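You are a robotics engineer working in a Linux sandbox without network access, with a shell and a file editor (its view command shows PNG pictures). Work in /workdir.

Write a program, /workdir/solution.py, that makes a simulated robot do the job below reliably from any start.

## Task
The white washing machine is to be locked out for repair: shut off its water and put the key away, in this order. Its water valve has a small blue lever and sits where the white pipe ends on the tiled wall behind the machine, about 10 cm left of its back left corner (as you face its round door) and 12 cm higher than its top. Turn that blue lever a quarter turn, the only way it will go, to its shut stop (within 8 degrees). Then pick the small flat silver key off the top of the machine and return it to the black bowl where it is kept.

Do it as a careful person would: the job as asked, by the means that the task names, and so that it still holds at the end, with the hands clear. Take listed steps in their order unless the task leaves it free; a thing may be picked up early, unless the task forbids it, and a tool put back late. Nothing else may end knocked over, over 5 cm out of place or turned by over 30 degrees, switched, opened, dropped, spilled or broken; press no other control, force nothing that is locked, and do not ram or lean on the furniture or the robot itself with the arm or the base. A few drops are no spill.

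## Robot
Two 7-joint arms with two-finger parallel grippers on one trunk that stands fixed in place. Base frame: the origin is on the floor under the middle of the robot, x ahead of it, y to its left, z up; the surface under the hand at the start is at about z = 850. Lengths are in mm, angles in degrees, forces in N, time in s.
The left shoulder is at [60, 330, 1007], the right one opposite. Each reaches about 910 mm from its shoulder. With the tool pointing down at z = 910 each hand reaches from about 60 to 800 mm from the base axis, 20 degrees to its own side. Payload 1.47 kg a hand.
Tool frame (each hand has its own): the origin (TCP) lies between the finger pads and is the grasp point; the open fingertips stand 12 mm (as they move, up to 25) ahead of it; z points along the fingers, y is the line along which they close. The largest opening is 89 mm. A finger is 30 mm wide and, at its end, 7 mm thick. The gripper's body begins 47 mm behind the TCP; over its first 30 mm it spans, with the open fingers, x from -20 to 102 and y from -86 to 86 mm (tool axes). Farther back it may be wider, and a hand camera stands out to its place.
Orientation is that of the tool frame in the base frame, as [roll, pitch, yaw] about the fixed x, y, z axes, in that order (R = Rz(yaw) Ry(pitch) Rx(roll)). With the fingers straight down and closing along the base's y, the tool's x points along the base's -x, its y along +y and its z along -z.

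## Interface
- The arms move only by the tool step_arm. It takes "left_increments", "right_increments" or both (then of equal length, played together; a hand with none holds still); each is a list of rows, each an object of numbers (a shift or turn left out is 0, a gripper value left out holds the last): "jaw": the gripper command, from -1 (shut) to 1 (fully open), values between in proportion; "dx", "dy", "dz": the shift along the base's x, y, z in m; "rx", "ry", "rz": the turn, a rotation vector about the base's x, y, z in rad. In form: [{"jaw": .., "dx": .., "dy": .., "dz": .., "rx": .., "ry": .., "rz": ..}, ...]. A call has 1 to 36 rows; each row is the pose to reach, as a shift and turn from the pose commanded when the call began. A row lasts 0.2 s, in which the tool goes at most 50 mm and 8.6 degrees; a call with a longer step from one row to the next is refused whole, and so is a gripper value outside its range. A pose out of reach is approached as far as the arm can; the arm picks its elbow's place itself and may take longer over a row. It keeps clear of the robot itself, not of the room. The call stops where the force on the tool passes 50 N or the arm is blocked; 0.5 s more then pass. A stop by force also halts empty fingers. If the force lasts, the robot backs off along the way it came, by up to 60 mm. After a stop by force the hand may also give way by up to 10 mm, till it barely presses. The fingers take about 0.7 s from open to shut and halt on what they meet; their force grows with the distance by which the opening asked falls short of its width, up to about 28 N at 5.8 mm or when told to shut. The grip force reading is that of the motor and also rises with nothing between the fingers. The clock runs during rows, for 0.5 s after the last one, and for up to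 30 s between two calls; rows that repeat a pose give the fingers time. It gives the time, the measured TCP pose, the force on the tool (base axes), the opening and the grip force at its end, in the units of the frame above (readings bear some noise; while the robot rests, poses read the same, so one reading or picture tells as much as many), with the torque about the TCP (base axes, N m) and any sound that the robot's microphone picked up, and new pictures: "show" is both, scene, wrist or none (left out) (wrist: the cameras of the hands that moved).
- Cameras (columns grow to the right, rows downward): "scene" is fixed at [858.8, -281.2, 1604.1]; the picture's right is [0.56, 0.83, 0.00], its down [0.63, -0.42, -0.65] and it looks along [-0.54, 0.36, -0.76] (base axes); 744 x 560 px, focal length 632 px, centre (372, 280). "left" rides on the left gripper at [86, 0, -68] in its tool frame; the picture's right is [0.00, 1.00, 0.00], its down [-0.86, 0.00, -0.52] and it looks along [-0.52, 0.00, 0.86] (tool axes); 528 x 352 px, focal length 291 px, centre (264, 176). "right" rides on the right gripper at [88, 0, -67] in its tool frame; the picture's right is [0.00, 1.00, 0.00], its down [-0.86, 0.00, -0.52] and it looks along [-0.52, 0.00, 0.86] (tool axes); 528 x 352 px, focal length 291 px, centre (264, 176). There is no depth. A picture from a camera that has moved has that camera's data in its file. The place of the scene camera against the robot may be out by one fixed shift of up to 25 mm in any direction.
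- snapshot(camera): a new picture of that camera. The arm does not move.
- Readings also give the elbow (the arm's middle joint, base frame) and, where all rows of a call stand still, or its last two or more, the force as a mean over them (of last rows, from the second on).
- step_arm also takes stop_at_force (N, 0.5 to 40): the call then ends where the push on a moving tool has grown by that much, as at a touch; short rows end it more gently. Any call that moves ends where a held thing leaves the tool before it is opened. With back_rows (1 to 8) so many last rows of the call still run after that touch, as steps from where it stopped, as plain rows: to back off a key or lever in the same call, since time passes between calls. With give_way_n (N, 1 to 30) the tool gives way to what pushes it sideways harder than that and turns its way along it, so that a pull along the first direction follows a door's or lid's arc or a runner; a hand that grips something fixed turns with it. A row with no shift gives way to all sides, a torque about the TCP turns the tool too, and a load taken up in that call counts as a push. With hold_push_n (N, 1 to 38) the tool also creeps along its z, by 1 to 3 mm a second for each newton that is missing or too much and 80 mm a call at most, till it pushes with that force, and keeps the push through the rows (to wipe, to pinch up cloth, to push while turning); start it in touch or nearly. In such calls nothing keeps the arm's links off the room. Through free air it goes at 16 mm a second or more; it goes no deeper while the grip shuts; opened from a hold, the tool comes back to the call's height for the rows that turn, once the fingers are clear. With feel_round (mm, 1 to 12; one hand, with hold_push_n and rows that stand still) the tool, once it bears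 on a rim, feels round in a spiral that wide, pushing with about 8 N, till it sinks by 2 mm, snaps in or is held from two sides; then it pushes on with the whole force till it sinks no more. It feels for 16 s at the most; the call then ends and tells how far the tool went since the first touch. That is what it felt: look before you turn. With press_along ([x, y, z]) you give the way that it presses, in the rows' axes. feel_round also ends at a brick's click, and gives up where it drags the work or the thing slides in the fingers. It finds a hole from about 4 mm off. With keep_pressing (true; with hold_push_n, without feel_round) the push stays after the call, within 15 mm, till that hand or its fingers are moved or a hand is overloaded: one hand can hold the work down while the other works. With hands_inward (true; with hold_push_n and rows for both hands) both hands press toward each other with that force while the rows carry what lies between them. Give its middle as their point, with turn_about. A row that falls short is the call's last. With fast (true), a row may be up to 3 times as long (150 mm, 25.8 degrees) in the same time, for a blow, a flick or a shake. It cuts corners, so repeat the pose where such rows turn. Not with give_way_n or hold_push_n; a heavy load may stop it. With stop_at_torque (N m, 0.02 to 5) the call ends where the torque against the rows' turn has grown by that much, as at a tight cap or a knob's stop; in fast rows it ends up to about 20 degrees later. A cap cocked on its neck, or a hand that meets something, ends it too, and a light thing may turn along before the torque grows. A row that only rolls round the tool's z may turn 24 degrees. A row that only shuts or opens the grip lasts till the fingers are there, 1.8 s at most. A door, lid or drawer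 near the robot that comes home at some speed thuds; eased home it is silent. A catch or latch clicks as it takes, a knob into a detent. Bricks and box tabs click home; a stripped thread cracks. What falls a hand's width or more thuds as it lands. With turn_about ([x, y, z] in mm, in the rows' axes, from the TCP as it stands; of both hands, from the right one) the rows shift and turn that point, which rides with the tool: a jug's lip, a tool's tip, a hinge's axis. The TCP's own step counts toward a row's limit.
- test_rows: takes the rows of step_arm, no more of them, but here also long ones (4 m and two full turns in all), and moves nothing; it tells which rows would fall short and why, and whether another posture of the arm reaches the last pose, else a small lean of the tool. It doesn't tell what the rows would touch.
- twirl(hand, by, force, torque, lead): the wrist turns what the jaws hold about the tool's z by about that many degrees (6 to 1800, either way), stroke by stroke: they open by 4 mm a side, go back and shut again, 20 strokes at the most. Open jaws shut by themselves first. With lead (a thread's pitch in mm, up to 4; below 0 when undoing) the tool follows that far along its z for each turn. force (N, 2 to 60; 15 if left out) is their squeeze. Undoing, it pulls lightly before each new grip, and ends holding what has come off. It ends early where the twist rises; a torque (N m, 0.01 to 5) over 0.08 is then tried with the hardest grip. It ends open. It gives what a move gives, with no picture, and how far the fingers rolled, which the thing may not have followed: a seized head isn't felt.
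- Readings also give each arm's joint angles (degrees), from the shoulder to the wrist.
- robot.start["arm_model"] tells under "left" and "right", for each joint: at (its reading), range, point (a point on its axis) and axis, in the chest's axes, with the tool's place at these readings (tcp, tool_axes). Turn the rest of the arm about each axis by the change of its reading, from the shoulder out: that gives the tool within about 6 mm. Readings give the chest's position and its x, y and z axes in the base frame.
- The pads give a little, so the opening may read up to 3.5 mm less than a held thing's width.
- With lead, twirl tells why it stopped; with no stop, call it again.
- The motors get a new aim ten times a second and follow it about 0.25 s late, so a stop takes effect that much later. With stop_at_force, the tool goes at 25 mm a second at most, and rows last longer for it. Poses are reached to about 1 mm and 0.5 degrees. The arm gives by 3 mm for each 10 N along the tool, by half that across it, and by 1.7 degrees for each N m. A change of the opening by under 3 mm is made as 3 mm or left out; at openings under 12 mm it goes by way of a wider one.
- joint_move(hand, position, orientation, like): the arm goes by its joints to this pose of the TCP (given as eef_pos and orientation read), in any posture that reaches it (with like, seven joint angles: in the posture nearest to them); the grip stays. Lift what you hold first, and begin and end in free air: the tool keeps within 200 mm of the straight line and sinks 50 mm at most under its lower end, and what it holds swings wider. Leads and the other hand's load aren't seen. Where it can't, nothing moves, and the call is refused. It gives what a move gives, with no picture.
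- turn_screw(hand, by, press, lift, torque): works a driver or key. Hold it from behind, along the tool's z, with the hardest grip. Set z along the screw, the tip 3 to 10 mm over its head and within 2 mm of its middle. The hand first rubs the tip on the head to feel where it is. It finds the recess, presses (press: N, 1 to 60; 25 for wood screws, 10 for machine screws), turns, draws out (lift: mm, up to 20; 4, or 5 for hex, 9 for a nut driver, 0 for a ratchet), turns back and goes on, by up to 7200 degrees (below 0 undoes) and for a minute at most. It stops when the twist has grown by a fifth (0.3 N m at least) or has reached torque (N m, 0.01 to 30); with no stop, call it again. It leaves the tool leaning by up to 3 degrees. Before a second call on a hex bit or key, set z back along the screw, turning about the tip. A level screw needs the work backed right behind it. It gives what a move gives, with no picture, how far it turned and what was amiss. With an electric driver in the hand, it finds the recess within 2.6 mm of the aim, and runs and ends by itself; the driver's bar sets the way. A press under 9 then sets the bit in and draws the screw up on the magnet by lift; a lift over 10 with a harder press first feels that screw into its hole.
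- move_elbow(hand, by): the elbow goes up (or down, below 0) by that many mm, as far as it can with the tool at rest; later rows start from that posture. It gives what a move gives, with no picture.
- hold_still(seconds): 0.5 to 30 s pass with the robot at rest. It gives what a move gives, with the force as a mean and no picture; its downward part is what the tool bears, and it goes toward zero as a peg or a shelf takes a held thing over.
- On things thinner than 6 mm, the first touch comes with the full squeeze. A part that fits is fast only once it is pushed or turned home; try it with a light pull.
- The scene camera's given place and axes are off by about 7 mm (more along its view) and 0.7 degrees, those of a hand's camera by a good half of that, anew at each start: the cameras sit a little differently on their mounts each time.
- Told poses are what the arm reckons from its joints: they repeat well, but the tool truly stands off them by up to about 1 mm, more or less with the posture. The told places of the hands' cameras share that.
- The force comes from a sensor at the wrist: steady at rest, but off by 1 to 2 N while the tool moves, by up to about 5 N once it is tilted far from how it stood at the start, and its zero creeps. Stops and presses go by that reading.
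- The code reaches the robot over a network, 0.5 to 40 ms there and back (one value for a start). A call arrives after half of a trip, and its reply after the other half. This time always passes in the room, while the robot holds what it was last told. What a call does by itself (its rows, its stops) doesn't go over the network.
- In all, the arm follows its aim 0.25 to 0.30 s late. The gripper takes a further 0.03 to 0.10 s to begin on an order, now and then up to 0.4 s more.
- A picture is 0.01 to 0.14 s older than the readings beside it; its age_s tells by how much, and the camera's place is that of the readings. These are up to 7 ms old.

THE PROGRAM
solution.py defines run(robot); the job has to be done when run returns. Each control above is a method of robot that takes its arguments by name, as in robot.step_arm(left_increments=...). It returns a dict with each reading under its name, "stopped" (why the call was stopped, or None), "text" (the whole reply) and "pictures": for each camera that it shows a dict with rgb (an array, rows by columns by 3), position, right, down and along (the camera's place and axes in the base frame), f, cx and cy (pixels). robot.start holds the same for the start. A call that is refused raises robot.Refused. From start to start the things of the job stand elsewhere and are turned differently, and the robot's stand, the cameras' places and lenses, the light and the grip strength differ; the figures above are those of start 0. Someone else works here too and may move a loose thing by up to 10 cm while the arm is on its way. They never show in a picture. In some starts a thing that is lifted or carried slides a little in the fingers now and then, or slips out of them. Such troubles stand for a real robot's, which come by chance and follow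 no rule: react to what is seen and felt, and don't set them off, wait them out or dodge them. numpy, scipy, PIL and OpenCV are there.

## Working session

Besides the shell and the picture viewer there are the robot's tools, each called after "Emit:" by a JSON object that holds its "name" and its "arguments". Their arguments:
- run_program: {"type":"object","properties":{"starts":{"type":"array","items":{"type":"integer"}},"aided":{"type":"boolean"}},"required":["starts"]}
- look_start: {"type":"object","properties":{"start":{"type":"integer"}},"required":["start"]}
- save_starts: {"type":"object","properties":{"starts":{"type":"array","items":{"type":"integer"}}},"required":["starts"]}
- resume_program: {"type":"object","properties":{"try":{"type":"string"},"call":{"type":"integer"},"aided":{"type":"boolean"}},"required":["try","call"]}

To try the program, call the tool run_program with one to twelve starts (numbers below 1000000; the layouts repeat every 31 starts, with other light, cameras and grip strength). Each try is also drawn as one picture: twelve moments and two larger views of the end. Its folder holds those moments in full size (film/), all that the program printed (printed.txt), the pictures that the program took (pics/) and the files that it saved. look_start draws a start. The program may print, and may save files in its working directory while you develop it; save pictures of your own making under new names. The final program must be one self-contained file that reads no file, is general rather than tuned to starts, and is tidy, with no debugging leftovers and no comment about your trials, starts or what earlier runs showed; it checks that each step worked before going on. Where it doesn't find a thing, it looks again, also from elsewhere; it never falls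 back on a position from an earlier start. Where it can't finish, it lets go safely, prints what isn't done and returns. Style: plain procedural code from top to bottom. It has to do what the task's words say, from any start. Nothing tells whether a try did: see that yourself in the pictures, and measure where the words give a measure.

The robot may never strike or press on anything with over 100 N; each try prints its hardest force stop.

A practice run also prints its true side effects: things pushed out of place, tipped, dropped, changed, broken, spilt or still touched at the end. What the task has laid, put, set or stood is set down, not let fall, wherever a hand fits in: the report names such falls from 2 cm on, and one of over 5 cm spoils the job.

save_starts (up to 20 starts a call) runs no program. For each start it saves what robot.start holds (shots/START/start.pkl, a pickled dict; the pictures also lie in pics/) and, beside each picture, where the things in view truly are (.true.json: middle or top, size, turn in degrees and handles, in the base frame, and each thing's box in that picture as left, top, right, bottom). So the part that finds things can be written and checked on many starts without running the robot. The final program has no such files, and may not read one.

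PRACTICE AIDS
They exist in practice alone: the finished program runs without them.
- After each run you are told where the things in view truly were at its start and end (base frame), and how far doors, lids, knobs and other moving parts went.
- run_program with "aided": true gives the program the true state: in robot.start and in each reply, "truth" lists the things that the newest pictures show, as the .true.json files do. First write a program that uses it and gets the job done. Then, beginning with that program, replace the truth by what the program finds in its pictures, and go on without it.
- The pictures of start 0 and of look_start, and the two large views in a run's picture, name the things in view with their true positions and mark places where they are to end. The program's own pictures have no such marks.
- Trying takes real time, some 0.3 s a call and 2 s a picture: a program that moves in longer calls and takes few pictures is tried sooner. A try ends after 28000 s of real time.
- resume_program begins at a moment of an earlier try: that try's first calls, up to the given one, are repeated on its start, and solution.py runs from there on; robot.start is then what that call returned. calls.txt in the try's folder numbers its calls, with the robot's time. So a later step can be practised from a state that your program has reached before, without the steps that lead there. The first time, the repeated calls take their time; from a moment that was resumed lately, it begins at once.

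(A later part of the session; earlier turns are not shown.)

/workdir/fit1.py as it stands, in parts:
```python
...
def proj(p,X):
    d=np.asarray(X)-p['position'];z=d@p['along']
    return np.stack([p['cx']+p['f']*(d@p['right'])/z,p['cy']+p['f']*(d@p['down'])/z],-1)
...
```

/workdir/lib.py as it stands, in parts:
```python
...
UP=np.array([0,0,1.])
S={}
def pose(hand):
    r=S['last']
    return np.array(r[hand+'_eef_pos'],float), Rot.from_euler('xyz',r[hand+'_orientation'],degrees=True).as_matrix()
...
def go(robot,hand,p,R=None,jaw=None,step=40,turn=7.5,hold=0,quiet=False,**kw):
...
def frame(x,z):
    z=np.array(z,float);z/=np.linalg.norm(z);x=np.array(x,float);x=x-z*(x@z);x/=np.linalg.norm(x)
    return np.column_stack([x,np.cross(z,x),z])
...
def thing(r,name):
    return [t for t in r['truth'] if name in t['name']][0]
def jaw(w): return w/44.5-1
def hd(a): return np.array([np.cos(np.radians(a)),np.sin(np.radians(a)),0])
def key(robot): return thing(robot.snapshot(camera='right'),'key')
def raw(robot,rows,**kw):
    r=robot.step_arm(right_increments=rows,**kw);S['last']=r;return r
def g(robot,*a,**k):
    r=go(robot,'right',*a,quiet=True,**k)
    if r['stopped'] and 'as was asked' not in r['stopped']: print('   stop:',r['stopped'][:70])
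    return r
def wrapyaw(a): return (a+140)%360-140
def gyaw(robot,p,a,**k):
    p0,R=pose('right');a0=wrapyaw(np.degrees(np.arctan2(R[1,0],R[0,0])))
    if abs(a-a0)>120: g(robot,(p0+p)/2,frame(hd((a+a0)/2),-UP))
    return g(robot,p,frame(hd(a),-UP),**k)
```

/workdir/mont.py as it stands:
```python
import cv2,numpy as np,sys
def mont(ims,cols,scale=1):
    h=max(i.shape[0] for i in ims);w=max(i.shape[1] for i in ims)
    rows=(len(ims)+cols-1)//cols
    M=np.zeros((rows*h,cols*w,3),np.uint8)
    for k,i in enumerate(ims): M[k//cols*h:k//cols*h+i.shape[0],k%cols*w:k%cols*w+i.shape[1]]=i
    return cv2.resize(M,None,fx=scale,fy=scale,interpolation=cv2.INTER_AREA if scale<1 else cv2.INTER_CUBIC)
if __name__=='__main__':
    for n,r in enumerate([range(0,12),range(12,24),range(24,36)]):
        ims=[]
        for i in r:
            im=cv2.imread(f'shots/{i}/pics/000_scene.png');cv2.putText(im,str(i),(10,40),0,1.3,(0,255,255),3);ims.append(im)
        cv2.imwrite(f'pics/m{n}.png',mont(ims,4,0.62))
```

Emit:
{"name": "run_program", "arguments": {"starts": [0,12,15], "aided": true}}

```text
start 0: the program ran to its end; ended at 161 s after 124 calls; force stops 0; side effects: none; picture: runs/010_start0/film.png
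truly, at the start (base frame, mm): washer water lever middle [542.0, 229.0, 970.0], turned to 90.0 degrees (shut 0.0, open 90.0); door key middle [356.0, -141.0, 851.0], turned -95.0 degrees; black bowl middle [612.0, -25.0, 878.0], turned -45.0 degrees
truly, at the end (base frame, mm): washer water lever middle [542.0, 229.0, 970.0], turned to 90.0 degrees (shut 0.0, open 90.0); door key middle [356.0, -141.0, 851.0], turned -95.0 degrees; black bowl middle [612.0, -25.0, 878.0], turned -45.0 degrees; round wooden board middle [625.0, -350.0, 858.0], turned -15.0 degrees
truly, parts that move: washer water lever turns from 0 (shut) to 90 (open) degrees: 90 at the start, 90 to 90 on the way, 90 at the end; washing machine program dial turns from 0 (shut) to 315 (open) degrees: 0 at the start, 0 to 0 on the way, 0 at the end
free 21.5>22.1/0.1 21>20.8/0.0 20.7>20.8/0.1 20.4>19.8/0.1
22>21.1/10.2,10.7 21.5>21.1/0.0,0.1 21>21.1/0.1,0.2 20.7>21.1/1.7,1.2 20.4>20.8/2.6,2.5 20.1>20.8/2.3,2.4 19.8>20.8/1.9,0.0 19.5>19.5/0.0,0.1 21>20.8/0.0,0.0 20.7>20.8/0.0,0.0 20.4>20.8/0.0,0.1 20.1>19.5/0.1,0.1 20.4>20.5/0.0,0.0 20.4>20.5/0.2,0.1 20.4>20.5/0.0,0.0
free 10>9.3/0.1 9>8.3/0.0 8.5>9.3/0.2 8.2>8.3/0.1
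11>10.2/0.0,0.1 10>9.6/0.0,0.0 9>9.3/0.1,0.1 8.5>8.0/0.1,0.0 8.2>8.3/0.0,0.1 7.9>9.0/0.0,0.1 7.6>8.0/1.6,1.5 7.3>8.0/0.0,0.3 7>8.0/4.7,5.3 8.2>8.0/0.7,0.5 7.9>8.0/0.3,0.5 7.6>8.0/0.0,0.1 7.6>8.0/0.1,0.1 7.6>8.3/0.0,0.1 7.6>8.0/2.9,3.1

start 12: the program ran to its end; ended at 164 s after 124 calls; force stops 0; side effects: none; picture: runs/010_start12/film.png
truly, at the start (base frame, mm): washer water lever middle [542.0, 229.0, 970.0], turned to 90.0 degrees (shut 0.0, open 90.0); door key middle [375.0, -146.0, 851.0], turned -74.0 degrees; black bowl middle [612.0, -25.0, 878.0], turned -45.0 degrees; washing machine soap drawer middle [363.0, -216.0, 770.0], slid to 0.0 (shut 0.0, open 200.0)
truly, at the end (base frame, mm): washer water lever middle [542.0, 229.0, 970.0], turned to 90.0 degrees (shut 0.0, open 90.0); door key middle [372.0, -146.0, 851.0], turned -71.0 degrees; black bowl middle [612.0, -25.0, 878.0], turned -45.0 degrees; round wooden board middle [624.0, -350.0, 858.0], turned -15.0 degrees
truly, parts that move: washer water lever turns from 0 (shut) to 90 (open) degrees: 90 at the start, 90 to 90 on the way, 90 at the end; washing machine soap drawer slides from 0 (shut) to 200 (open) mm: 0 at the start, 0 to 0 on the way, 0 at the end; washing machine program dial turns from 0 (shut) to 315 (open) degrees: 0 at the start, 0 to 0 on the way, 0 at the end
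free 21.5>22.0/0.0 21>20.6/0.1 20.7>20.6/0.0 20.4>19.9/0.1
22>20.6/4.9,5.3 21.5>21.7/0.0,0.1 21>20.6/0.6,0.4 20.7>20.6/0.1,0.3 20.4>20.6/1.8,2.2 20.1>20.6/2.5,2.9 19.8>20.6/3.5,3.3 19.5>19.6/0.1,0.0 21>20.6/0.0,0.0 20.7>20.3/0.2,0.1 20.4>20.3/0.1,0.1 20.1>19.6/0.0,0.1 20.4>20.3/0.1,0.1 20.4>20.3/0.0,0.1 20.4>20.3/0.2,0.1
free 10>9.1/0.1 9>8.4/0.0 8.5>8.8/0.0 8.2>7.3/0.0
11>10.8/0.1,0.1 10>9.1/0.1,0.2 9>8.4/0.1,0.1 8.5>9.1/0.1,0.1 8.2>8.4/0.1,0.1 7.9>8.8/0.1,0.0 7.6>8.0/1.3,1.7 7.3>8.0/0.2,0.3 7>5.9/0.1,0.9 8.2>8.0/0.3,0.3 7.9>8.0/0.0,0.1 7.6>8.4/0.0,0.0 7.6>8.0/3.9,3.0 7.6>8.0/1.0,1.1 7.6>8.0/0.8,0.1

start 15: the program ran to its end; ended at 152 s after 123 calls; force stops 0; side effects: none; picture: runs/010_start15/film.png
truly, at the start (base frame, mm): washer water lever middle [542.0, 229.0, 970.0], turned to 90.0 degrees (shut 0.0, open 90.0); door key middle [454.0, -138.0, 851.0], turned 116.0 degrees; black bowl middle [612.0, -25.0, 878.0], turned -45.0 degrees; washing machine soap drawer middle [363.0, -216.0, 770.0], slid to 0.0 (shut 0.0, open 200.0)
truly, at the end (base frame, mm): washer water lever middle [542.0, 229.0, 970.0], turned to 90.0 degrees (shut 0.0, open 90.0); door key middle [463.0, -133.0, 851.0], turned 119.0 degrees; black bowl middle [612.0, -25.0, 878.0], turned -45.0 degrees; washing machine soap drawer middle [363.0, -216.0, 770.0], slid to 0.0 (shut 0.0, open 200.0); round wooden board middle [624.0, -350.0, 858.0], turned -15.0 degrees; pink rag middle [837.0, -181.0, 871.0], its own corners [[817.0, -103.0, 854.0], [831.0, -231.0, 853.0], [955.0, -222.0, 853.0], [741.0, -194.0, 854.0]], 31% lying open
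truly, parts that move: washer water lever turns from 0 (shut) to 90 (open) degrees: 90 at the start, 90 to 90 on the way, 90 at the end; washing machine soap drawer slides from 0 (shut) to 200 (open) mm: 0 at the start, 0 to 0 on the way, 0 at the end; washing machine program dial turns from 0 (shut) to 315 (open) degrees: 0 at the start, 0 to 0 on the way, 0 at the end
free 21.5>22.0/0.1 21>20.9/0.1 20.7>20.9/0.0 20.4>20.0/0.0
22>20.9/5.1,5.5 21.5>21.6/0.1,0.1 21>20.9/0.5,0.9 20.7>20.9/0.1,0.1 20.4>20.9/2.6,2.4 20.1>20.9/2.4,2.8 19.8>20.9/27.0,0.1 19.5>19.6/0.1,0.1 21>20.9/0.1,0.1 20.7>20.9/0.0,0.0 20.4>20.9/0.1,0.1 20.1>19.6/0.1,0.1 20.4>20.9/0.1,0.0 20.4>20.9/0.1,0.1 20.4>20.9/0.1,0.1
free 10>9.7/0.0 9>8.8/0.0 8.5>8.0/0.1 8.2>8.0/0.2
11>8.0/3.7,3.6 10>9.7/0.1,0.1 9>9.2/0.1,0.0 8.5>8.4/0.1,0.0 8.2>8.8/0.0,0.0 7.9>8.0/0.7,0.8 7.6>8.0/0.2,0.5 7.3>8.0/0.1,0.0 7>8.0/4.4,4.7 8.2>8.0/0.7,1.3 7.9>8.0/0.3,0.1 7.6>8.0/0.0,0.0 7.6>8.0/0.1,0.0 7.6>8.4/0.0,0.0 7.6>8.0/3.1,3.2
```

```bash
cd /workdir; cat lib.py > solution.py; cat >> solution.py <<'E'
def trial(robot,K,n,press,ask,along=12):
    c=np.array(K['centre']);c[2]=851
    a=wrapyaw(K['yaw'])
    if a>185 or a<-110: a=wrapyaw(a+180)
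    R=frame(hd(a),-UP);b=hd(K['yaw'])
    h=c+b*along-UP-R[:,2]*25
    gyaw(robot,h+UP*60,a,jaw=jaw(22),hold=2)
    g(robot,h+UP*5,R)
    g(robot,h-UP*8,R,step=1,stop_at_force=2.5)
    raw(robot,[{'dz':-press/1000}]*2);log=[];z0=pose('right')[0][2]
    for k in range(10):
        r=raw(robot,[{'jaw':jaw(ask)}]*2);f=r['right_finger_force'];log.append(f"{r['right_gripper_width']}/{f}"+('^' if r['right_eef_pos'][2]>z0+1 else ''))
        if 1.5<f<12: break
        raw(robot,[{'jaw':jaw(14)}]*2)
    p,_=pose('right')
    r=g(robot,p+UP*14,R,step=4);t0=r['t'];fs=[r['right_finger_force']]
    for _ in range(3):
        if r['stopped']: break
        r=raw(robot,[{'dx':.015*np.sin(k*np.pi/3),'dy':.015*np.sin(k*np.pi/6)} for k in range(1,37)]);fs.append(r['right_finger_force'])
    K2=key(robot)
    print(f'pr {press} ask {ask}',' '.join(log),'|',*fs,f'tilt {K2["tilt"]}',f'LOST {r["t"]-t0:.0f}' if K2['centre'][2]<853 else '')
    g(robot,p+UP*8);g(robot,p-UP*3,step=1,stop_at_force=2.5)
    raw(robot,[{'jaw':jaw(22)}]*2)
    g(robot,p+UP*80)
    return key(robot)
def run(robot):
    S['last']=robot.start
    go(robot,'left',[280,300,1150],quiet=True)
    K=thing(robot.start,'key')
    g(robot,np.array(K['centre'])+UP*100)
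    K=thing(robot.snapshot(camera='scene'),'key')
    for n,(press,ask) in enumerate([(1.5,7.3),(4,7.3),(1.5,7.05),(4,7.05)]*2):
        K=trial(robot,K,n,press,ask)
E
```

```text
(no output)
```

Emit:
{"name": "run_program", "arguments": {"starts": [0,12,15], "aided": true}}

```text
start 0: the program ran to its end; ended at 376 s after 185 calls; force stops 0; side effects: none; picture: runs/011_start0/film.png
truly, at the start (base frame, mm): washer water lever middle [542.0, 229.0, 970.0], turned to 90.0 degrees (shut 0.0, open 90.0); door key middle [356.0, -141.0, 851.0], turned -95.0 degrees; black bowl middle [612.0, -25.0, 878.0], turned -45.0 degrees
truly, at the end (base frame, mm): washer water lever middle [542.0, 229.0, 970.0], turned to 90.0 degrees (shut 0.0, open 90.0); door key middle [350.0, -153.0, 851.0], turned -97.0 degrees; black bowl middle [612.0, -25.0, 878.0], turned -45.0 degrees; round wooden board middle [625.0, -350.0, 858.0], turned -15.0 degrees
truly, parts that move: washer water lever turns from 0 (shut) to 90 (open) degrees: 90 at the start, 90 to 90 on the way, 90 at the end; washing machine program dial turns from 0 (shut) to 315 (open) degrees: 0 at the start, 0 to 0 on the way, 0 at the end
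pr 1.5 ask 7.3 8.0/0.9 8.0/3.9 | 3.9 4.3 4.3 3.9 tilt 0 
pr 4 ask 7.3 8.0/20.4 6.7/0.1^ 7.7/0.7^ 6.7/0.1^ 7.7/0.0^ 7.7/0.1^ 7.0/0.1^ 8.0/0.0^ 6.4/0.0^ 6.7/0.1^ | 0.1 0.0 0.0 0.0 tilt 0 LOST 23
pr 1.5 ask 7.05 8.0/1.5 8.0/0.1^ 8.0/0.1^ 7.7/0.1^ 7.7/0.1^ 7.0/0.1^ 6.4/0.1^ 6.4/0.1^ 7.0/0.0^ 6.1/0.2^ | 0.1 0.1 0.0 0.1 tilt 0 LOST 23
pr 4 ask 7.05 8.0/21.5 6.7/0.1^ 6.1/0.6^ 6.1/0.1^ 6.4/0.0^ 6.4/0.1^ 7.0/0.0^ 6.4/0.2^ 6.7/0.1^ 7.0/0.0^ | 0.0 0.0 0.0 0.0 tilt 0 LOST 23
pr 1.5 ask 7.3 8.0/7.8 | 0.0 0.0 0.0 0.0 tilt 0 LOST 23
pr 4 ask 7.3 8.0/11.9 | 11.4 11.3 12.2 0.0 tilt 0 LOST 19
pr 1.5 ask 7.05 8.0/19.7 8.0/2.3 | 2.3 2.7 3.0 2.2 tilt 0 
pr 4 ask 7.05 8.0/2.9 | 2.5 2.7 3.0 2.6 tilt 0

start 12: the program ran to its end; ended at 375 s after 176 calls; force stops 0; side effects: none; picture: runs/011_start12/film.png
truly, at the start (base frame, mm): washer water lever middle [542.0, 229.0, 970.0], turned to 90.0 degrees (shut 0.0, open 90.0); door key middle [375.0, -146.0, 851.0], turned -74.0 degrees; black bowl middle [612.0, -25.0, 878.0], turned -45.0 degrees; washing machine soap drawer middle [363.0, -216.0, 770.0], slid to 0.0 (shut 0.0, open 200.0)
truly, at the end (base frame, mm): washer water lever middle [542.0, 229.0, 970.0], turned to 90.0 degrees (shut 0.0, open 90.0); door key middle [373.0, -147.0, 851.0], turned -74.0 degrees; black bowl middle [612.0, -25.0, 878.0], turned -45.0 degrees; round wooden board middle [624.0, -350.0, 858.0], turned -15.0 degrees
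truly, parts that move: washer water lever turns from 0 (shut) to 90 (open) degrees: 90 at the start, 90 to 90 on the way, 90 at the end; washing machine soap drawer slides from 0 (shut) to 200 (open) mm: 0 at the start, 0 to 0 on the way, 0 at the end; washing machine program dial turns from 0 (shut) to 315 (open) degrees: 0 at the start, 0 to 0 on the way, 0 at the end
pr 1.5 ask 7.3 8.0/0.1 8.0/0.0 8.0/0.0 8.0/0.0 8.0/0.0 8.0/4.0 | 3.4 4.0 3.9 3.8 tilt 1 
pr 4 ask 7.3 8.0/4.4 | 3.6 3.4 3.8 3.9 tilt 0 
pr 1.5 ask 7.05 8.0/20.0 8.0/2.8 | 2.5 2.9 2.7 2.8 tilt 0 
pr 4 ask 7.05 8.0/17.8 8.0/3.6 | 3.8 4.5 3.5 3.8 tilt 0 
pr 1.5 ask 7.3 8.0/8.3 | 0.1 0.1 0.0 0.0 tilt 0 LOST 23
pr 4 ask 7.3 8.0/2.8 | 3.0 3.6 2.7 2.9 tilt 0 
pr 1.5 ask 7.05 5.9/0.4^ 6.3/0.6^ 6.6/0.0^ 7.3/0.1^ 6.6/0.1^ 7.7/0.1^ 7.3/0.0^ 6.6/0.1^ 7.7/0.1^ 7.3/0.0^ | 0.1 0.1 0.0 0.1 tilt 0 LOST 23
pr 4 ask 7.05 8.0/21.5 6.3/0.8^ 6.3/0.0^ 6.6/0.1^ 8.0/0.1^ 8.0/0.0^ 8.0/0.0^ 7.7/0.1^ 7.7/0.0^ 7.3/0.0^ | 0.2 0.0 0.1 0.1 tilt 0 LOST 23

start 15: the program ran to its end; ended at 326 s after 146 calls; force stops 0; side effects: none; picture: runs/011_start15/film.png
truly, at the start (base frame, mm): washer water lever middle [542.0, 229.0, 970.0], turned to 90.0 degrees (shut 0.0, open 90.0); door key middle [454.0, -138.0, 851.0], turned 116.0 degrees; black bowl middle [612.0, -25.0, 878.0], turned -45.0 degrees; washing machine soap drawer middle [363.0, -216.0, 770.0], slid to 0.0 (shut 0.0, open 200.0)
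truly, at the end (base frame, mm): washer water lever middle [542.0, 229.0, 970.0], turned to 90.0 degrees (shut 0.0, open 90.0); door key middle [460.0, -138.0, 851.0], turned 116.0 degrees; black bowl middle [612.0, -25.0, 878.0], turned -45.0 degrees; washing machine soap drawer middle [363.0, -216.0, 770.0], slid to 0.0 (shut 0.0, open 200.0); round wooden board middle [624.0, -350.0, 858.0], turned -15.0 degrees; pink rag middle [837.0, -181.0, 871.0], its own corners [[817.0, -103.0, 854.0], [831.0, -231.0, 853.0], [955.0, -222.0, 853.0], [741.0, -194.0, 854.0]], 31% lying open
truly, parts that move: washer water lever turns from 0 (shut) to 90 (open) degrees: 90 at the start, 90 to 90 on the way, 90 at the end; washing machine soap drawer slides from 0 (shut) to 200 (open) mm: 0 at the start, 0 to 0 on the way, 0 at the end; washing machine program dial turns from 0 (shut) to 315 (open) degrees: 0 at the start, 0 to 0 on the way, 0 at the end
pr 1.5 ask 7.3 8.0/19.8 8.0/4.3 | 3.8 3.9 4.4 4.2 tilt 0 
pr 4 ask 7.3 8.0/19.1 8.0/4.3 | 3.7 3.9 4.4 3.5 tilt 0 
pr 1.5 ask 7.05 8.0/1.7 | 2.0 2.0 1.8 1.3 tilt 0 
pr 4 ask 7.05 8.0/2.6 | 2.1 2.6 2.2 2.4 tilt 0 
pr 1.5 ask 7.3 8.0/0.2 8.0/0.0 8.0/0.1 8.4/0.2 6.4/0.1^ 7.1/0.2^ 8.0/0.1^ 6.4/0.6^ 6.9/0.0^ 7.1/0.4^ | 0.0 0.0 0.2 0.0 tilt 0 LOST 23
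pr 4 ask 7.3 8.0/2.1 | 1.5 2.3 1.0 1.8 tilt 0 
pr 1.5 ask 7.05 8.0/4.9 | 4.6 4.7 5.3 4.5 tilt 0 
pr 4 ask 7.05 8.0/3.0 | 3.5 3.4 2.3 2.7 tilt 0
```

```bash
cd /workdir; cat lib.py > solution.py; cat >> solution.py <<'E'
rng=np.random.default_rng(1)
def trial(robot,K,n,press,pre,ask,re,along=12):
    c=np.array(K['centre']);c[2]=851
    a=wrapyaw(K['yaw'])
    if a>185 or a<-110: a=wrapyaw(a+180)
    e=rng.uniform(-2.5,2.5,2);a+=e[0]
    R=frame(hd(a),-UP);b=hd(K['yaw'])
    h=c+b*along-UP-R[:,2]*25+R[:,1]*e[1]
    gyaw(robot,h+UP*5,a,jaw=jaw(22),hold=2)
    g(robot,h-UP*8,R,step=1,stop_at_force=2.5)
    raw(robot,[{'dz':-press/1000}]*2);log=[];z0=pose('right')[0][2]
    for w in pre:
        r=raw(robot,[{'jaw':jaw(w)}]*2);f=r['right_finger_force'];log.append(f"({r['right_gripper_width']}/{f}"+('^)' if r['right_eef_pos'][2]>z0+1 else ')'))
    for k in range(8):
        r=raw(robot,[{'jaw':jaw(ask)}]*2);f=r['right_finger_force'];log.append(f"{r['right_gripper_width']}/{f}"+('^' if r['right_eef_pos'][2]>z0+1 else ''))
        if 1.4<f<6.5 or log[-1][-1]=='^': break
        raw(robot,[{'jaw':jaw(re)}]*2)
    p,_=pose('right')
    r=g(robot,p+UP*12,R,step=4);fs=[r['right_finger_force']]
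    print(f'{pre} {ask} {re}',' '.join(log),'|',*fs)
    g(robot,p+UP*7);g(robot,p-UP*3,step=1,stop_at_force=2.5)
    raw(robot,[{'jaw':jaw(22)}]*2)
    g(robot,p+UP*20)
    return key(robot)
def run(robot):
    S['last']=robot.start
    go(robot,'left',[280,300,1150],quiet=True)
    K=thing(robot.start,'key')
    a=wrapyaw(K['yaw'])
    if a>185 or a<-110: a=wrapyaw(a+180)
    gyaw(robot,np.array(K['centre'])+UP*100,a)
    K=thing(robot.snapshot(camera='scene'),'key')
    for n,(pre,ask,re) in enumerate([([11],7.3,11.5)]*5+[([13,9,14],7.3,14)]*5+[([15,12,8.6,12.5],7.15,12.5)]*5):
        K=trial(robot,K,n,4,pre,ask,re)
E
```

```text
(no output)
```

Emit:
{"name": "run_program", "arguments": {"starts": [3,17], "aided": true}}

```text
start 3: the program ran to its end; ended at 295 s after 239 calls; force stops 0; side effects: none; picture: runs/012_start3/film.png
truly, at the start (base frame, mm): washer water lever middle [542.0, 229.0, 970.0], turned to 90.0 degrees (shut 0.0, open 90.0); door key middle [333.0, -185.0, 851.0], turned -81.0 degrees; black bowl middle [563.0, 55.0, 878.0], turned 128.0 degrees
truly, at the end (base frame, mm): washer water lever middle [542.0, 229.0, 970.0], turned to 90.0 degrees (shut 0.0, open 90.0); door key middle [353.0, -182.0, 851.0], turned -86.0 degrees; black bowl middle [563.0, 55.0, 878.0], turned 128.0 degrees; washing machine soap drawer middle [363.0, -216.0, 770.0], slid to 0.0 (shut 0.0, open 200.0); round wooden board middle [624.0, -350.0, 858.0], turned -15.0 degrees
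truly, parts that move: washer water lever turns from 0 (shut) to 90 (open) degrees: 90 at the start, 90 to 90 on the way, 90 at the end; washing machine program dial turns from 0 (shut) to 315 (open) degrees: 0 at the start, 0 to 0 on the way, 0 at the end; washing machine soap drawer slides from 0 (shut) to 200 (open) mm: 0 at the start, 0 to 0 on the way, 0 at the end
[11] 7.3 11.5 (10.4/0.1) 8.0/7.3 8.0/1.7 | 1.5
[11] 7.3 11.5 (8.0/6.6) 8.0/2.0 | 2.5
[11] 7.3 11.5 (10.4/0.1) 8.0/7.8 6.8/0.3^ | 0.0
[11] 7.3 11.5 (10.8/0.0) 8.0/0.6 8.0/0.7 8.0/2.1 | 2.5
[11] 7.3 11.5 (10.4/0.1) 8.0/8.2 8.0/1.3 8.0/3.1 | 3.0
[13, 9, 14] 7.3 14 (13.2/1.5) (8.8/1.0) (14.4/0.0) 8.0/2.9 | 2.9
[13, 9, 14] 7.3 14 (12.8/0.2) (8.0/5.6) (13.6/0.1) 8.0/1.8 | 1.4
[13, 9, 14] 7.3 14 (12.8/2.0) (9.6/0.1) (13.6/0.0) 8.0/0.6 8.0/0.4 8.0/0.1 8.0/0.0 8.0/0.0 6.4/0.1^ | 0.2
[13, 9, 14] 7.3 14 (12.4/0.0) (8.0/0.2) (14.0/0.1) 8.0/0.0 8.0/0.1 8.0/0.5 8.0/0.1 8.0/1.1 8.0/0.0 8.0/0.1 8.0/0.1 | 0.0
[13, 9, 14] 7.3 14 (12.8/0.6) (8.4/0.0) (13.6/0.1) 8.0/2.0 | 2.4
[15, 12, 8.6, 12.5] 7.15 12.5 (14.8/0.2) (11.6/0.0) (8.0/0.9) (12.0/0.0) 8.0/0.1 8.0/0.2 8.0/4.6 | 4.9
[15, 12, 8.6, 12.5] 7.15 12.5 (14.8/1.1) (11.6/0.0) (8.0/0.9) (12.0/0.1) 8.0/0.1 8.0/0.0 8.0/5.1 | 4.7
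[15, 12, 8.6, 12.5] 7.15 12.5 (14.8/0.0) (12.4/0.0) (9.2/1.3) (12.8/0.0) 8.0/1.7 | 1.5
[15, 12, 8.6, 12.5] 7.15 12.5 (14.0/2.0) (8.8/0.8) (8.8/0.8) (12.4/0.1) 8.0/3.1 | 2.9
[15, 12, 8.6, 12.5] 7.15 12.5 (15.6/2.1) (13.2/0.2) (9.2/1.3) (12.4/0.0) 8.0/2.2 | 2.0

start 17: the program ran to its end; ended at 275 s after 222 calls; force stops 0; side effects: none; picture: runs/012_start17/film.png
truly, at the start (base frame, mm): washer water lever middle [542.0, 229.0, 970.0], turned to 90.0 degrees (shut 0.0, open 90.0); door key middle [442.0, -70.0, 851.0], turned -86.0 degrees; black bowl middle [612.0, -25.0, 878.0], turned -45.0 degrees; washing machine soap drawer middle [363.0, -216.0, 770.0], slid to 0.0 (shut 0.0, open 200.0)
truly, at the end (base frame, mm): washer water lever middle [542.0, 229.0, 970.0], turned to 90.0 degrees (shut 0.0, open 90.0); door key middle [441.0, -67.0, 851.0], turned -84.0 degrees; black bowl middle [612.0, -25.0, 878.0], turned -45.0 degrees; washing machine soap drawer middle [363.0, -216.0, 770.0], slid to 0.0 (shut 0.0, open 200.0); pink rag middle [837.0, -181.0, 871.0], its own corners [[817.0, -103.0, 854.0], [831.0, -231.0, 853.0], [955.0, -222.0, 853.0], [741.0, -194.0, 854.0]], 31% lying open
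truly, parts that move: washer water lever turns from 0 (shut) to 90 (open) degrees: 90 at the start, 90 to 90 on the way, 90 at the end; washing machine soap drawer slides from 0 (shut) to 200 (open) mm: 0 at the start, 0 to 0 on the way, 0 at the end
[11] 7.3 11.5 (10.7/0.7) 9.3/0.1 8.1/0.3 6.7/0.2^ | 0.1
[11] 7.3 11.5 (8.1/7.2) 9.3/3.2 | 0.1
[11] 7.3 11.5 (10.7/0.4) 8.1/1.4 8.1/5.1 | 5.9
[11] 7.3 11.5 (8.1/7.5) 8.1/6.7 8.1/3.4 | 3.5
[11] 7.3 11.5 (10.4/0.0) 8.1/15.5 8.1/3.8 | 3.0
[13, 9, 14] 7.3 14 (12.5/1.4) (8.1/7.5) (13.6/0.1) 8.1/1.9 | 1.9
[13, 9, 14] 7.3 14 (12.8/1.4) (8.1/6.6) (14.5/0.0) 6.7/0.2^ | 0.0
[13, 9, 14] 7.3 14 (13.6/0.6) (8.1/6.0) (12.8/0.1) 8.1/6.3 | 6.4
[13, 9, 14] 7.3 14 (12.8/0.7) (8.1/4.4) (13.6/0.1) 8.1/0.8 8.1/0.7 8.1/0.1 8.1/0.0 8.1/4.3 | 3.6
[13, 9, 14] 7.3 14 (12.5/1.0) (8.1/6.5) (14.5/0.1) 6.7/0.3^ | 0.1
[15, 12, 8.6, 12.5] 7.15 12.5 (14.8/2.3) (11.6/0.0) (8.1/0.9) (11.9/0.0) 8.1/0.7 8.1/0.0 8.1/4.7 | 4.5
[15, 12, 8.6, 12.5] 7.15 12.5 (15.1/1.7) (11.9/0.4) (8.1/6.8) (12.8/0.0) 8.1/1.7 | 1.2
[15, 12, 8.6, 12.5] 7.15 12.5 (14.8/0.3) (11.9/0.2) (8.1/4.3) (12.8/0.0) 8.1/1.2 8.1/0.2 8.1/0.0 8.1/4.9 | 4.5
[15, 12, 8.6, 12.5] 7.15 12.5 (14.5/1.1) (11.6/0.1) (8.1/7.8) (11.9/0.1) 6.4/0.2^ | 0.1
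[15, 12, 8.6, 12.5] 7.15 12.5 (14.5/0.8) (11.6/0.1) (8.7/0.0) (11.9/0.1) 8.1/4.1 | 4.0
```

```bash
cd /workdir; python3 - <<'E'
import pickle,cv2,numpy as np
from mont import mont
ims=[]
for s in (0,1,19):
    for k in (0,1,6,8):
        p=pickle.load(open(f'/workdir/runs/005_start{s}/a{k}.pkl','rb'))
        im=p[0]['rgb'][...,::-1].copy();cv2.putText(im,f'{s} a{k}',(5,18),0,.6,(0,0,255),2);ims.append(im)
M=mont(ims,4,.8)
p,_,T=pickle.load(open(f'/workdir/runs/005_start1/a2.pkl','rb'))
K=[t for t in T if 'key' in t['name']][0]
a=np.radians(K['yaw']);U,V=np.meshgrid(np.arange(-40,40,.1),np.arange(-15,15,.1))
X=np.array(K['centre'])+[0,0,1.4]+U[...,None]*[np.cos(a),np.sin(a),0]+V[...,None]*[np.sin(a),-np.cos(a),0]
d=X-p['position'];z=d@p['along']
k=cv2.remap(p['rgb'][...,::-1].copy(),(p['cx']+p['f']*(d@p['right'])/z-.5).astype('f'),(p['cy']+p['f']*(d@p['down'])/z-.5).astype('f'),cv2.INTER_CUBIC)
k[::50,::5]=255;k[::5,::50]=255
M=np.vstack([M,np.pad(k,((0,0),(0,M.shape[1]-800),(0,0)))])
cv2.imwrite('/workdir/pics/z.png',M)
E
```

```text
(no output)
```

View /workdir/pics/z.png

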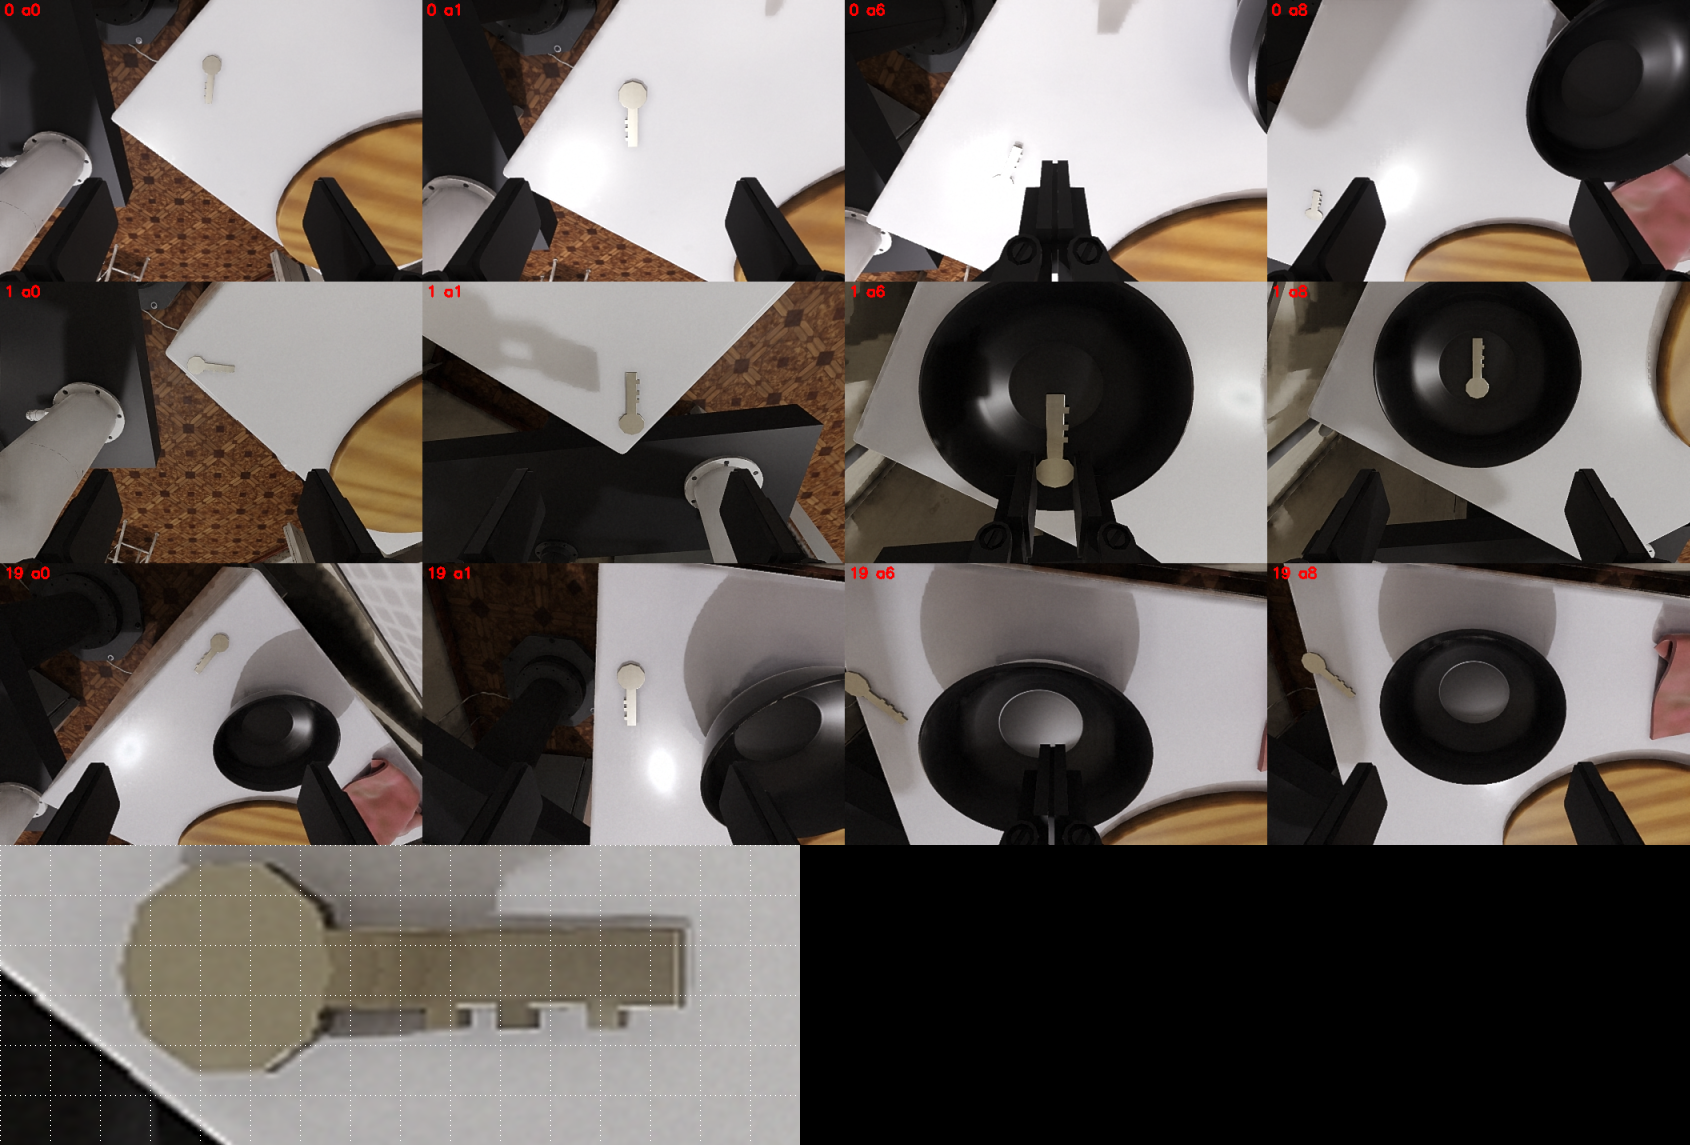

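```bash
cd /workdir && ls && cat lib.py && cat fit1.py && cat mont.py v.py
```

```text
fit1.py
lib.py
mont.py
pics
runs
shots
solution.py
start0
tab.py
v.py
z.py
import numpy as np, cv2, pickle
from scipy.spatial.transform import Rotation as Rot
UP=np.array([0,0,1.])
S={}
def pose(hand):
    r=S['last']
    return np.array(r[hand+'_eef_pos'],float), Rot.from_euler('xyz',r[hand+'_orientation'],degrees=True).as_matrix()
def rows_to(hand,way,step=40,turn=7.5):
    p0,R0=pose(hand); rows=[]; p,R=p0,R0
    for q,Q in way:
        v=Rot.from_matrix(Q@R.T).as_rotvec()
        n=max(1,int(np.ceil(max(np.linalg.norm(q-p)/step,np.degrees(np.linalg.norm(v))/turn))))
        for k in range(1,n+1):
            d=(p+(q-p)*k/n-p0)/1000; w=Rot.from_matrix(Rot.from_rotvec(v*k/n).as_matrix()@R@R0.T).as_rotvec()
            rows.append(dict(dx=d[0],dy=d[1],dz=d[2],rx=w[0],ry=w[1],rz=w[2]))
        p,R=q,Q
    return [{k:float(x) for k,x in r.items()} for r in rows]
def go(robot,hand,p,R=None,jaw=None,step=40,turn=7.5,hold=0,quiet=False,**kw):
    p=np.array(p,float)
    if R is None: R=pose(hand)[1]
    while True:
        rows=rows_to(hand,[(p,R)],step,turn)
        rows+= [dict(rows[-1]) for _ in range(hold)]
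        if jaw is not None:
            for r in rows: r['jaw']=float(jaw)
        r=robot.step_arm(**{hand+'_increments':rows[:36]},**kw); S['last']=r
        if len(rows)<=36 or r['stopped']: break
    if not quiet: rep(hand,p)
    return r
def rep(hand,p=None):
    r=S['last']
    print('t',r['t'],hand,'want',None if p is None else np.round(p,1),'at',r[hand+'_eef_pos'],r[hand+'_orientation'],'F',r[hand+'_force'],'T',r[hand+'_wrist_torque'],'w',r[hand+'_gripper_width'],r[hand+'_finger_force'],'J',r[hand+'_joint angles'],'stop',r['stopped'])
def frame(x,z):
    z=np.array(z,float);z/=np.linalg.norm(z);x=np.array(x,float);x=x-z*(x@z);x/=np.linalg.norm(x)
    return np.column_stack([x,np.cross(z,x),z])
def snap(robot,cam,name=None):
    r=robot.snapshot(camera=cam)
    p=r['pictures'][cam]
    if name: pickle.dump((p,{k:v for k,v in S['last'].items() if k!='pictures'},r.get('truth')),open(name+'.pkl','wb'))
    return p
def thing(r,name):
    return [t for t in r['truth'] if name in t['name']][0]
def jaw(w): return w/44.5-1
def hd(a): return np.array([np.cos(np.radians(a)),np.sin(np.radians(a)),0])
def key(robot): return thing(robot.snapshot(camera='right'),'key')
def raw(robot,rows,**kw):
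    r=robot.step_arm(right_increments=rows,**kw);S['last']=r;return r
def g(robot,*a,**k):
    r=go(robot,'right',*a,quiet=True,**k)
    if r['stopped'] and 'as was asked' not in r['stopped']: print('   stop:',r['stopped'][:70])
    return r
def wrapyaw(a): return (a+140)%360-140
def gyaw(robot,p,a,**k):
    p0,R=pose('right');a0=wrapyaw(np.degrees(np.arctan2(R[1,0],R[0,0])))
    if abs(a-a0)>120: g(robot,(p0+p)/2,frame(hd((a+a0)/2),-UP))
    return g(robot,p,frame(hd(a),-UP),**k)
import pickle,numpy as np,cv2,itertools
from scipy.optimize import least_squares
from scipy.spatial.transform import Rotation as Rot
def proj(p,X):
    d=np.asarray(X)-p['position'];z=d@p['along']
    return np.stack([p['cx']+p['f']*(d@p['right'])/z,p['cy']+p['f']*(d@p['down'])/z],-1)
def outline(p):
    a=p['rgb'].astype(np.float32)
    b=a[...,2]-(a[...,0]+a[...,1])/2
    m=(b>25)&(a[...,2]>1.6*a[...,0])
    n,l,st,_=cv2.connectedComponentsWithStats(m.astype(np.uint8))
    k=1+np.argmax(st[1:,4]);m=l==k
    lv=np.median(b[m])/2
    B=cv2.resize(b*cv2.dilate(m.astype(np.uint8),np.ones((7,7))),None,fx=4,fy=4,interpolation=cv2.INTER_LINEAR)
    c=max(cv2.findContours((B>lv).astype(np.uint8),cv2.RETR_EXTERNAL,cv2.CHAIN_APPROX_NONE)[0],key=len)[:,0]
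    return (c+.5)/4
V=[pickle.load(open(f'runs/003_start0/a{i}.pkl','rb'))[0] for i in (0,1,2,3,5)]
O=[outline(p) for p in V]
D=np.array([[np.cos(a),np.sin(a)] for a in np.radians(np.arange(0,360,10))])
def cam(p,e):
    A=np.column_stack([p['right'],p['down'],p['along']]);q=dict(p)
    q['position']=p['position']+A@e[:3];A=A@Rot.from_rotvec(np.radians(e[3:6])).as_matrix()
    q['right'],q['down'],q['along']=A.T;return q
def res(x,full=False):
    c=x[:3];u=np.array([np.cos(x[3]),np.sin(x[3]),0]);n=np.cross(u,[0,0,1])
    X=np.array([c+u*a*x[4]/2+n*b*x[5]/2+np.array([0,0,h*x[6]/2]) for a,b,h in itertools.product((-1,1),repeat=3)])
    r=[]
    for p,o in zip(V,O):
        r+=list((proj(cam(p,x[7:]),X)@D.T).max(0)-(o@D.T).max(0))
    return np.r_[r,x[7:10]/3*1,x[10:]/.3*1]
s=least_squares(res,[542,229,970,-.785,70,14,5,0,0,0,0,0,0])
print(s.x.round(2),np.degrees(s.x[3]),np.std(s.fun))
V2=[cam(p,s.x[7:]) for p in V]
def ray(p,px): 
    d=p['along']+p['right']*(px[0]-p['cx'])/p['f']+p['down']*(px[1]-p['cy'])/p['f'];return d/np.linalg.norm(d)
P=np.array([520,251,970.]);u=np.array([1,-1,0])/2**.5;n=np.cross(u,[0,0,1])
# wall distance by photometric agreement
g=[cv2.cvtColor(p['rgb'],cv2.COLOR_RGB2GRAY).astype(np.float32) for p in V2]
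g=[cv2.GaussianBlur(a,(0,0),.8)-cv2.GaussianBlur(a,(0,0),4) for a in g]
U,Z=np.meshgrid(np.arange(80,160,1.),np.arange(-60,20,1.))
for d in range(28,60,2):
    X=P+U[...,None]*u+Z[...,None]*np.array([0,0,1])-n*d
    I=[cv2.remap(a,*(proj(p,X)-.5).astype(np.float32).transpose(2,0,1),cv2.INTER_LINEAR).ravel() for a,p in zip(g,V2)]
    C=np.corrcoef(I);print(d,C[0,1].round(2),C[0,2].round(2),C[1,2].round(2),C[1,3].round(2))
import cv2,numpy as np,sys
def mont(ims,cols,scale=1):
    h=max(i.shape[0] for i in ims);w=max(i.shape[1] for i in ims)
    rows=(len(ims)+cols-1)//cols
    M=np.zeros((rows*h,cols*w,3),np.uint8)
    for k,i in enumerate(ims): M[k//cols*h:k//cols*h+i.shape[0],k%cols*w:k%cols*w+i.shape[1]]=i
    return cv2.resize(M,None,fx=scale,fy=scale,interpolation=cv2.INTER_AREA if scale<1 else cv2.INTER_CUBIC)
if __name__=='__main__':
    for n,r in enumerate([range(0,12),range(12,24),range(24,36)]):
        ims=[]
        for i in r:
            im=cv2.imread(f'shots/{i}/pics/000_scene.png');cv2.putText(im,str(i),(10,40),0,1.3,(0,255,255),3);ims.append(im)
        cv2.imwrite(f'pics/m{n}.png',mont(ims,4,0.62))
import sys,glob,cv2,os
from mont import mont
d=sys.argv[1]; pat=sys.argv[2] if len(sys.argv)>2 else '*'
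cols=int(sys.argv[3]) if len(sys.argv)>3 else 3
sc=float(sys.argv[4]) if len(sys.argv)>4 else 1
fs=sorted(f for p in pat.split(',') for f in glob.glob(f'{d}/pics/{p}.png'))
ims=[]
for f in fs:
    im=cv2.imread(f);cv2.putText(im,os.path.basename(f)[:-4],(5,18),0,.6,(0,255,255),2);ims.append(im)
cv2.imwrite('pics/v.png',mont(ims,cols,sc))
```

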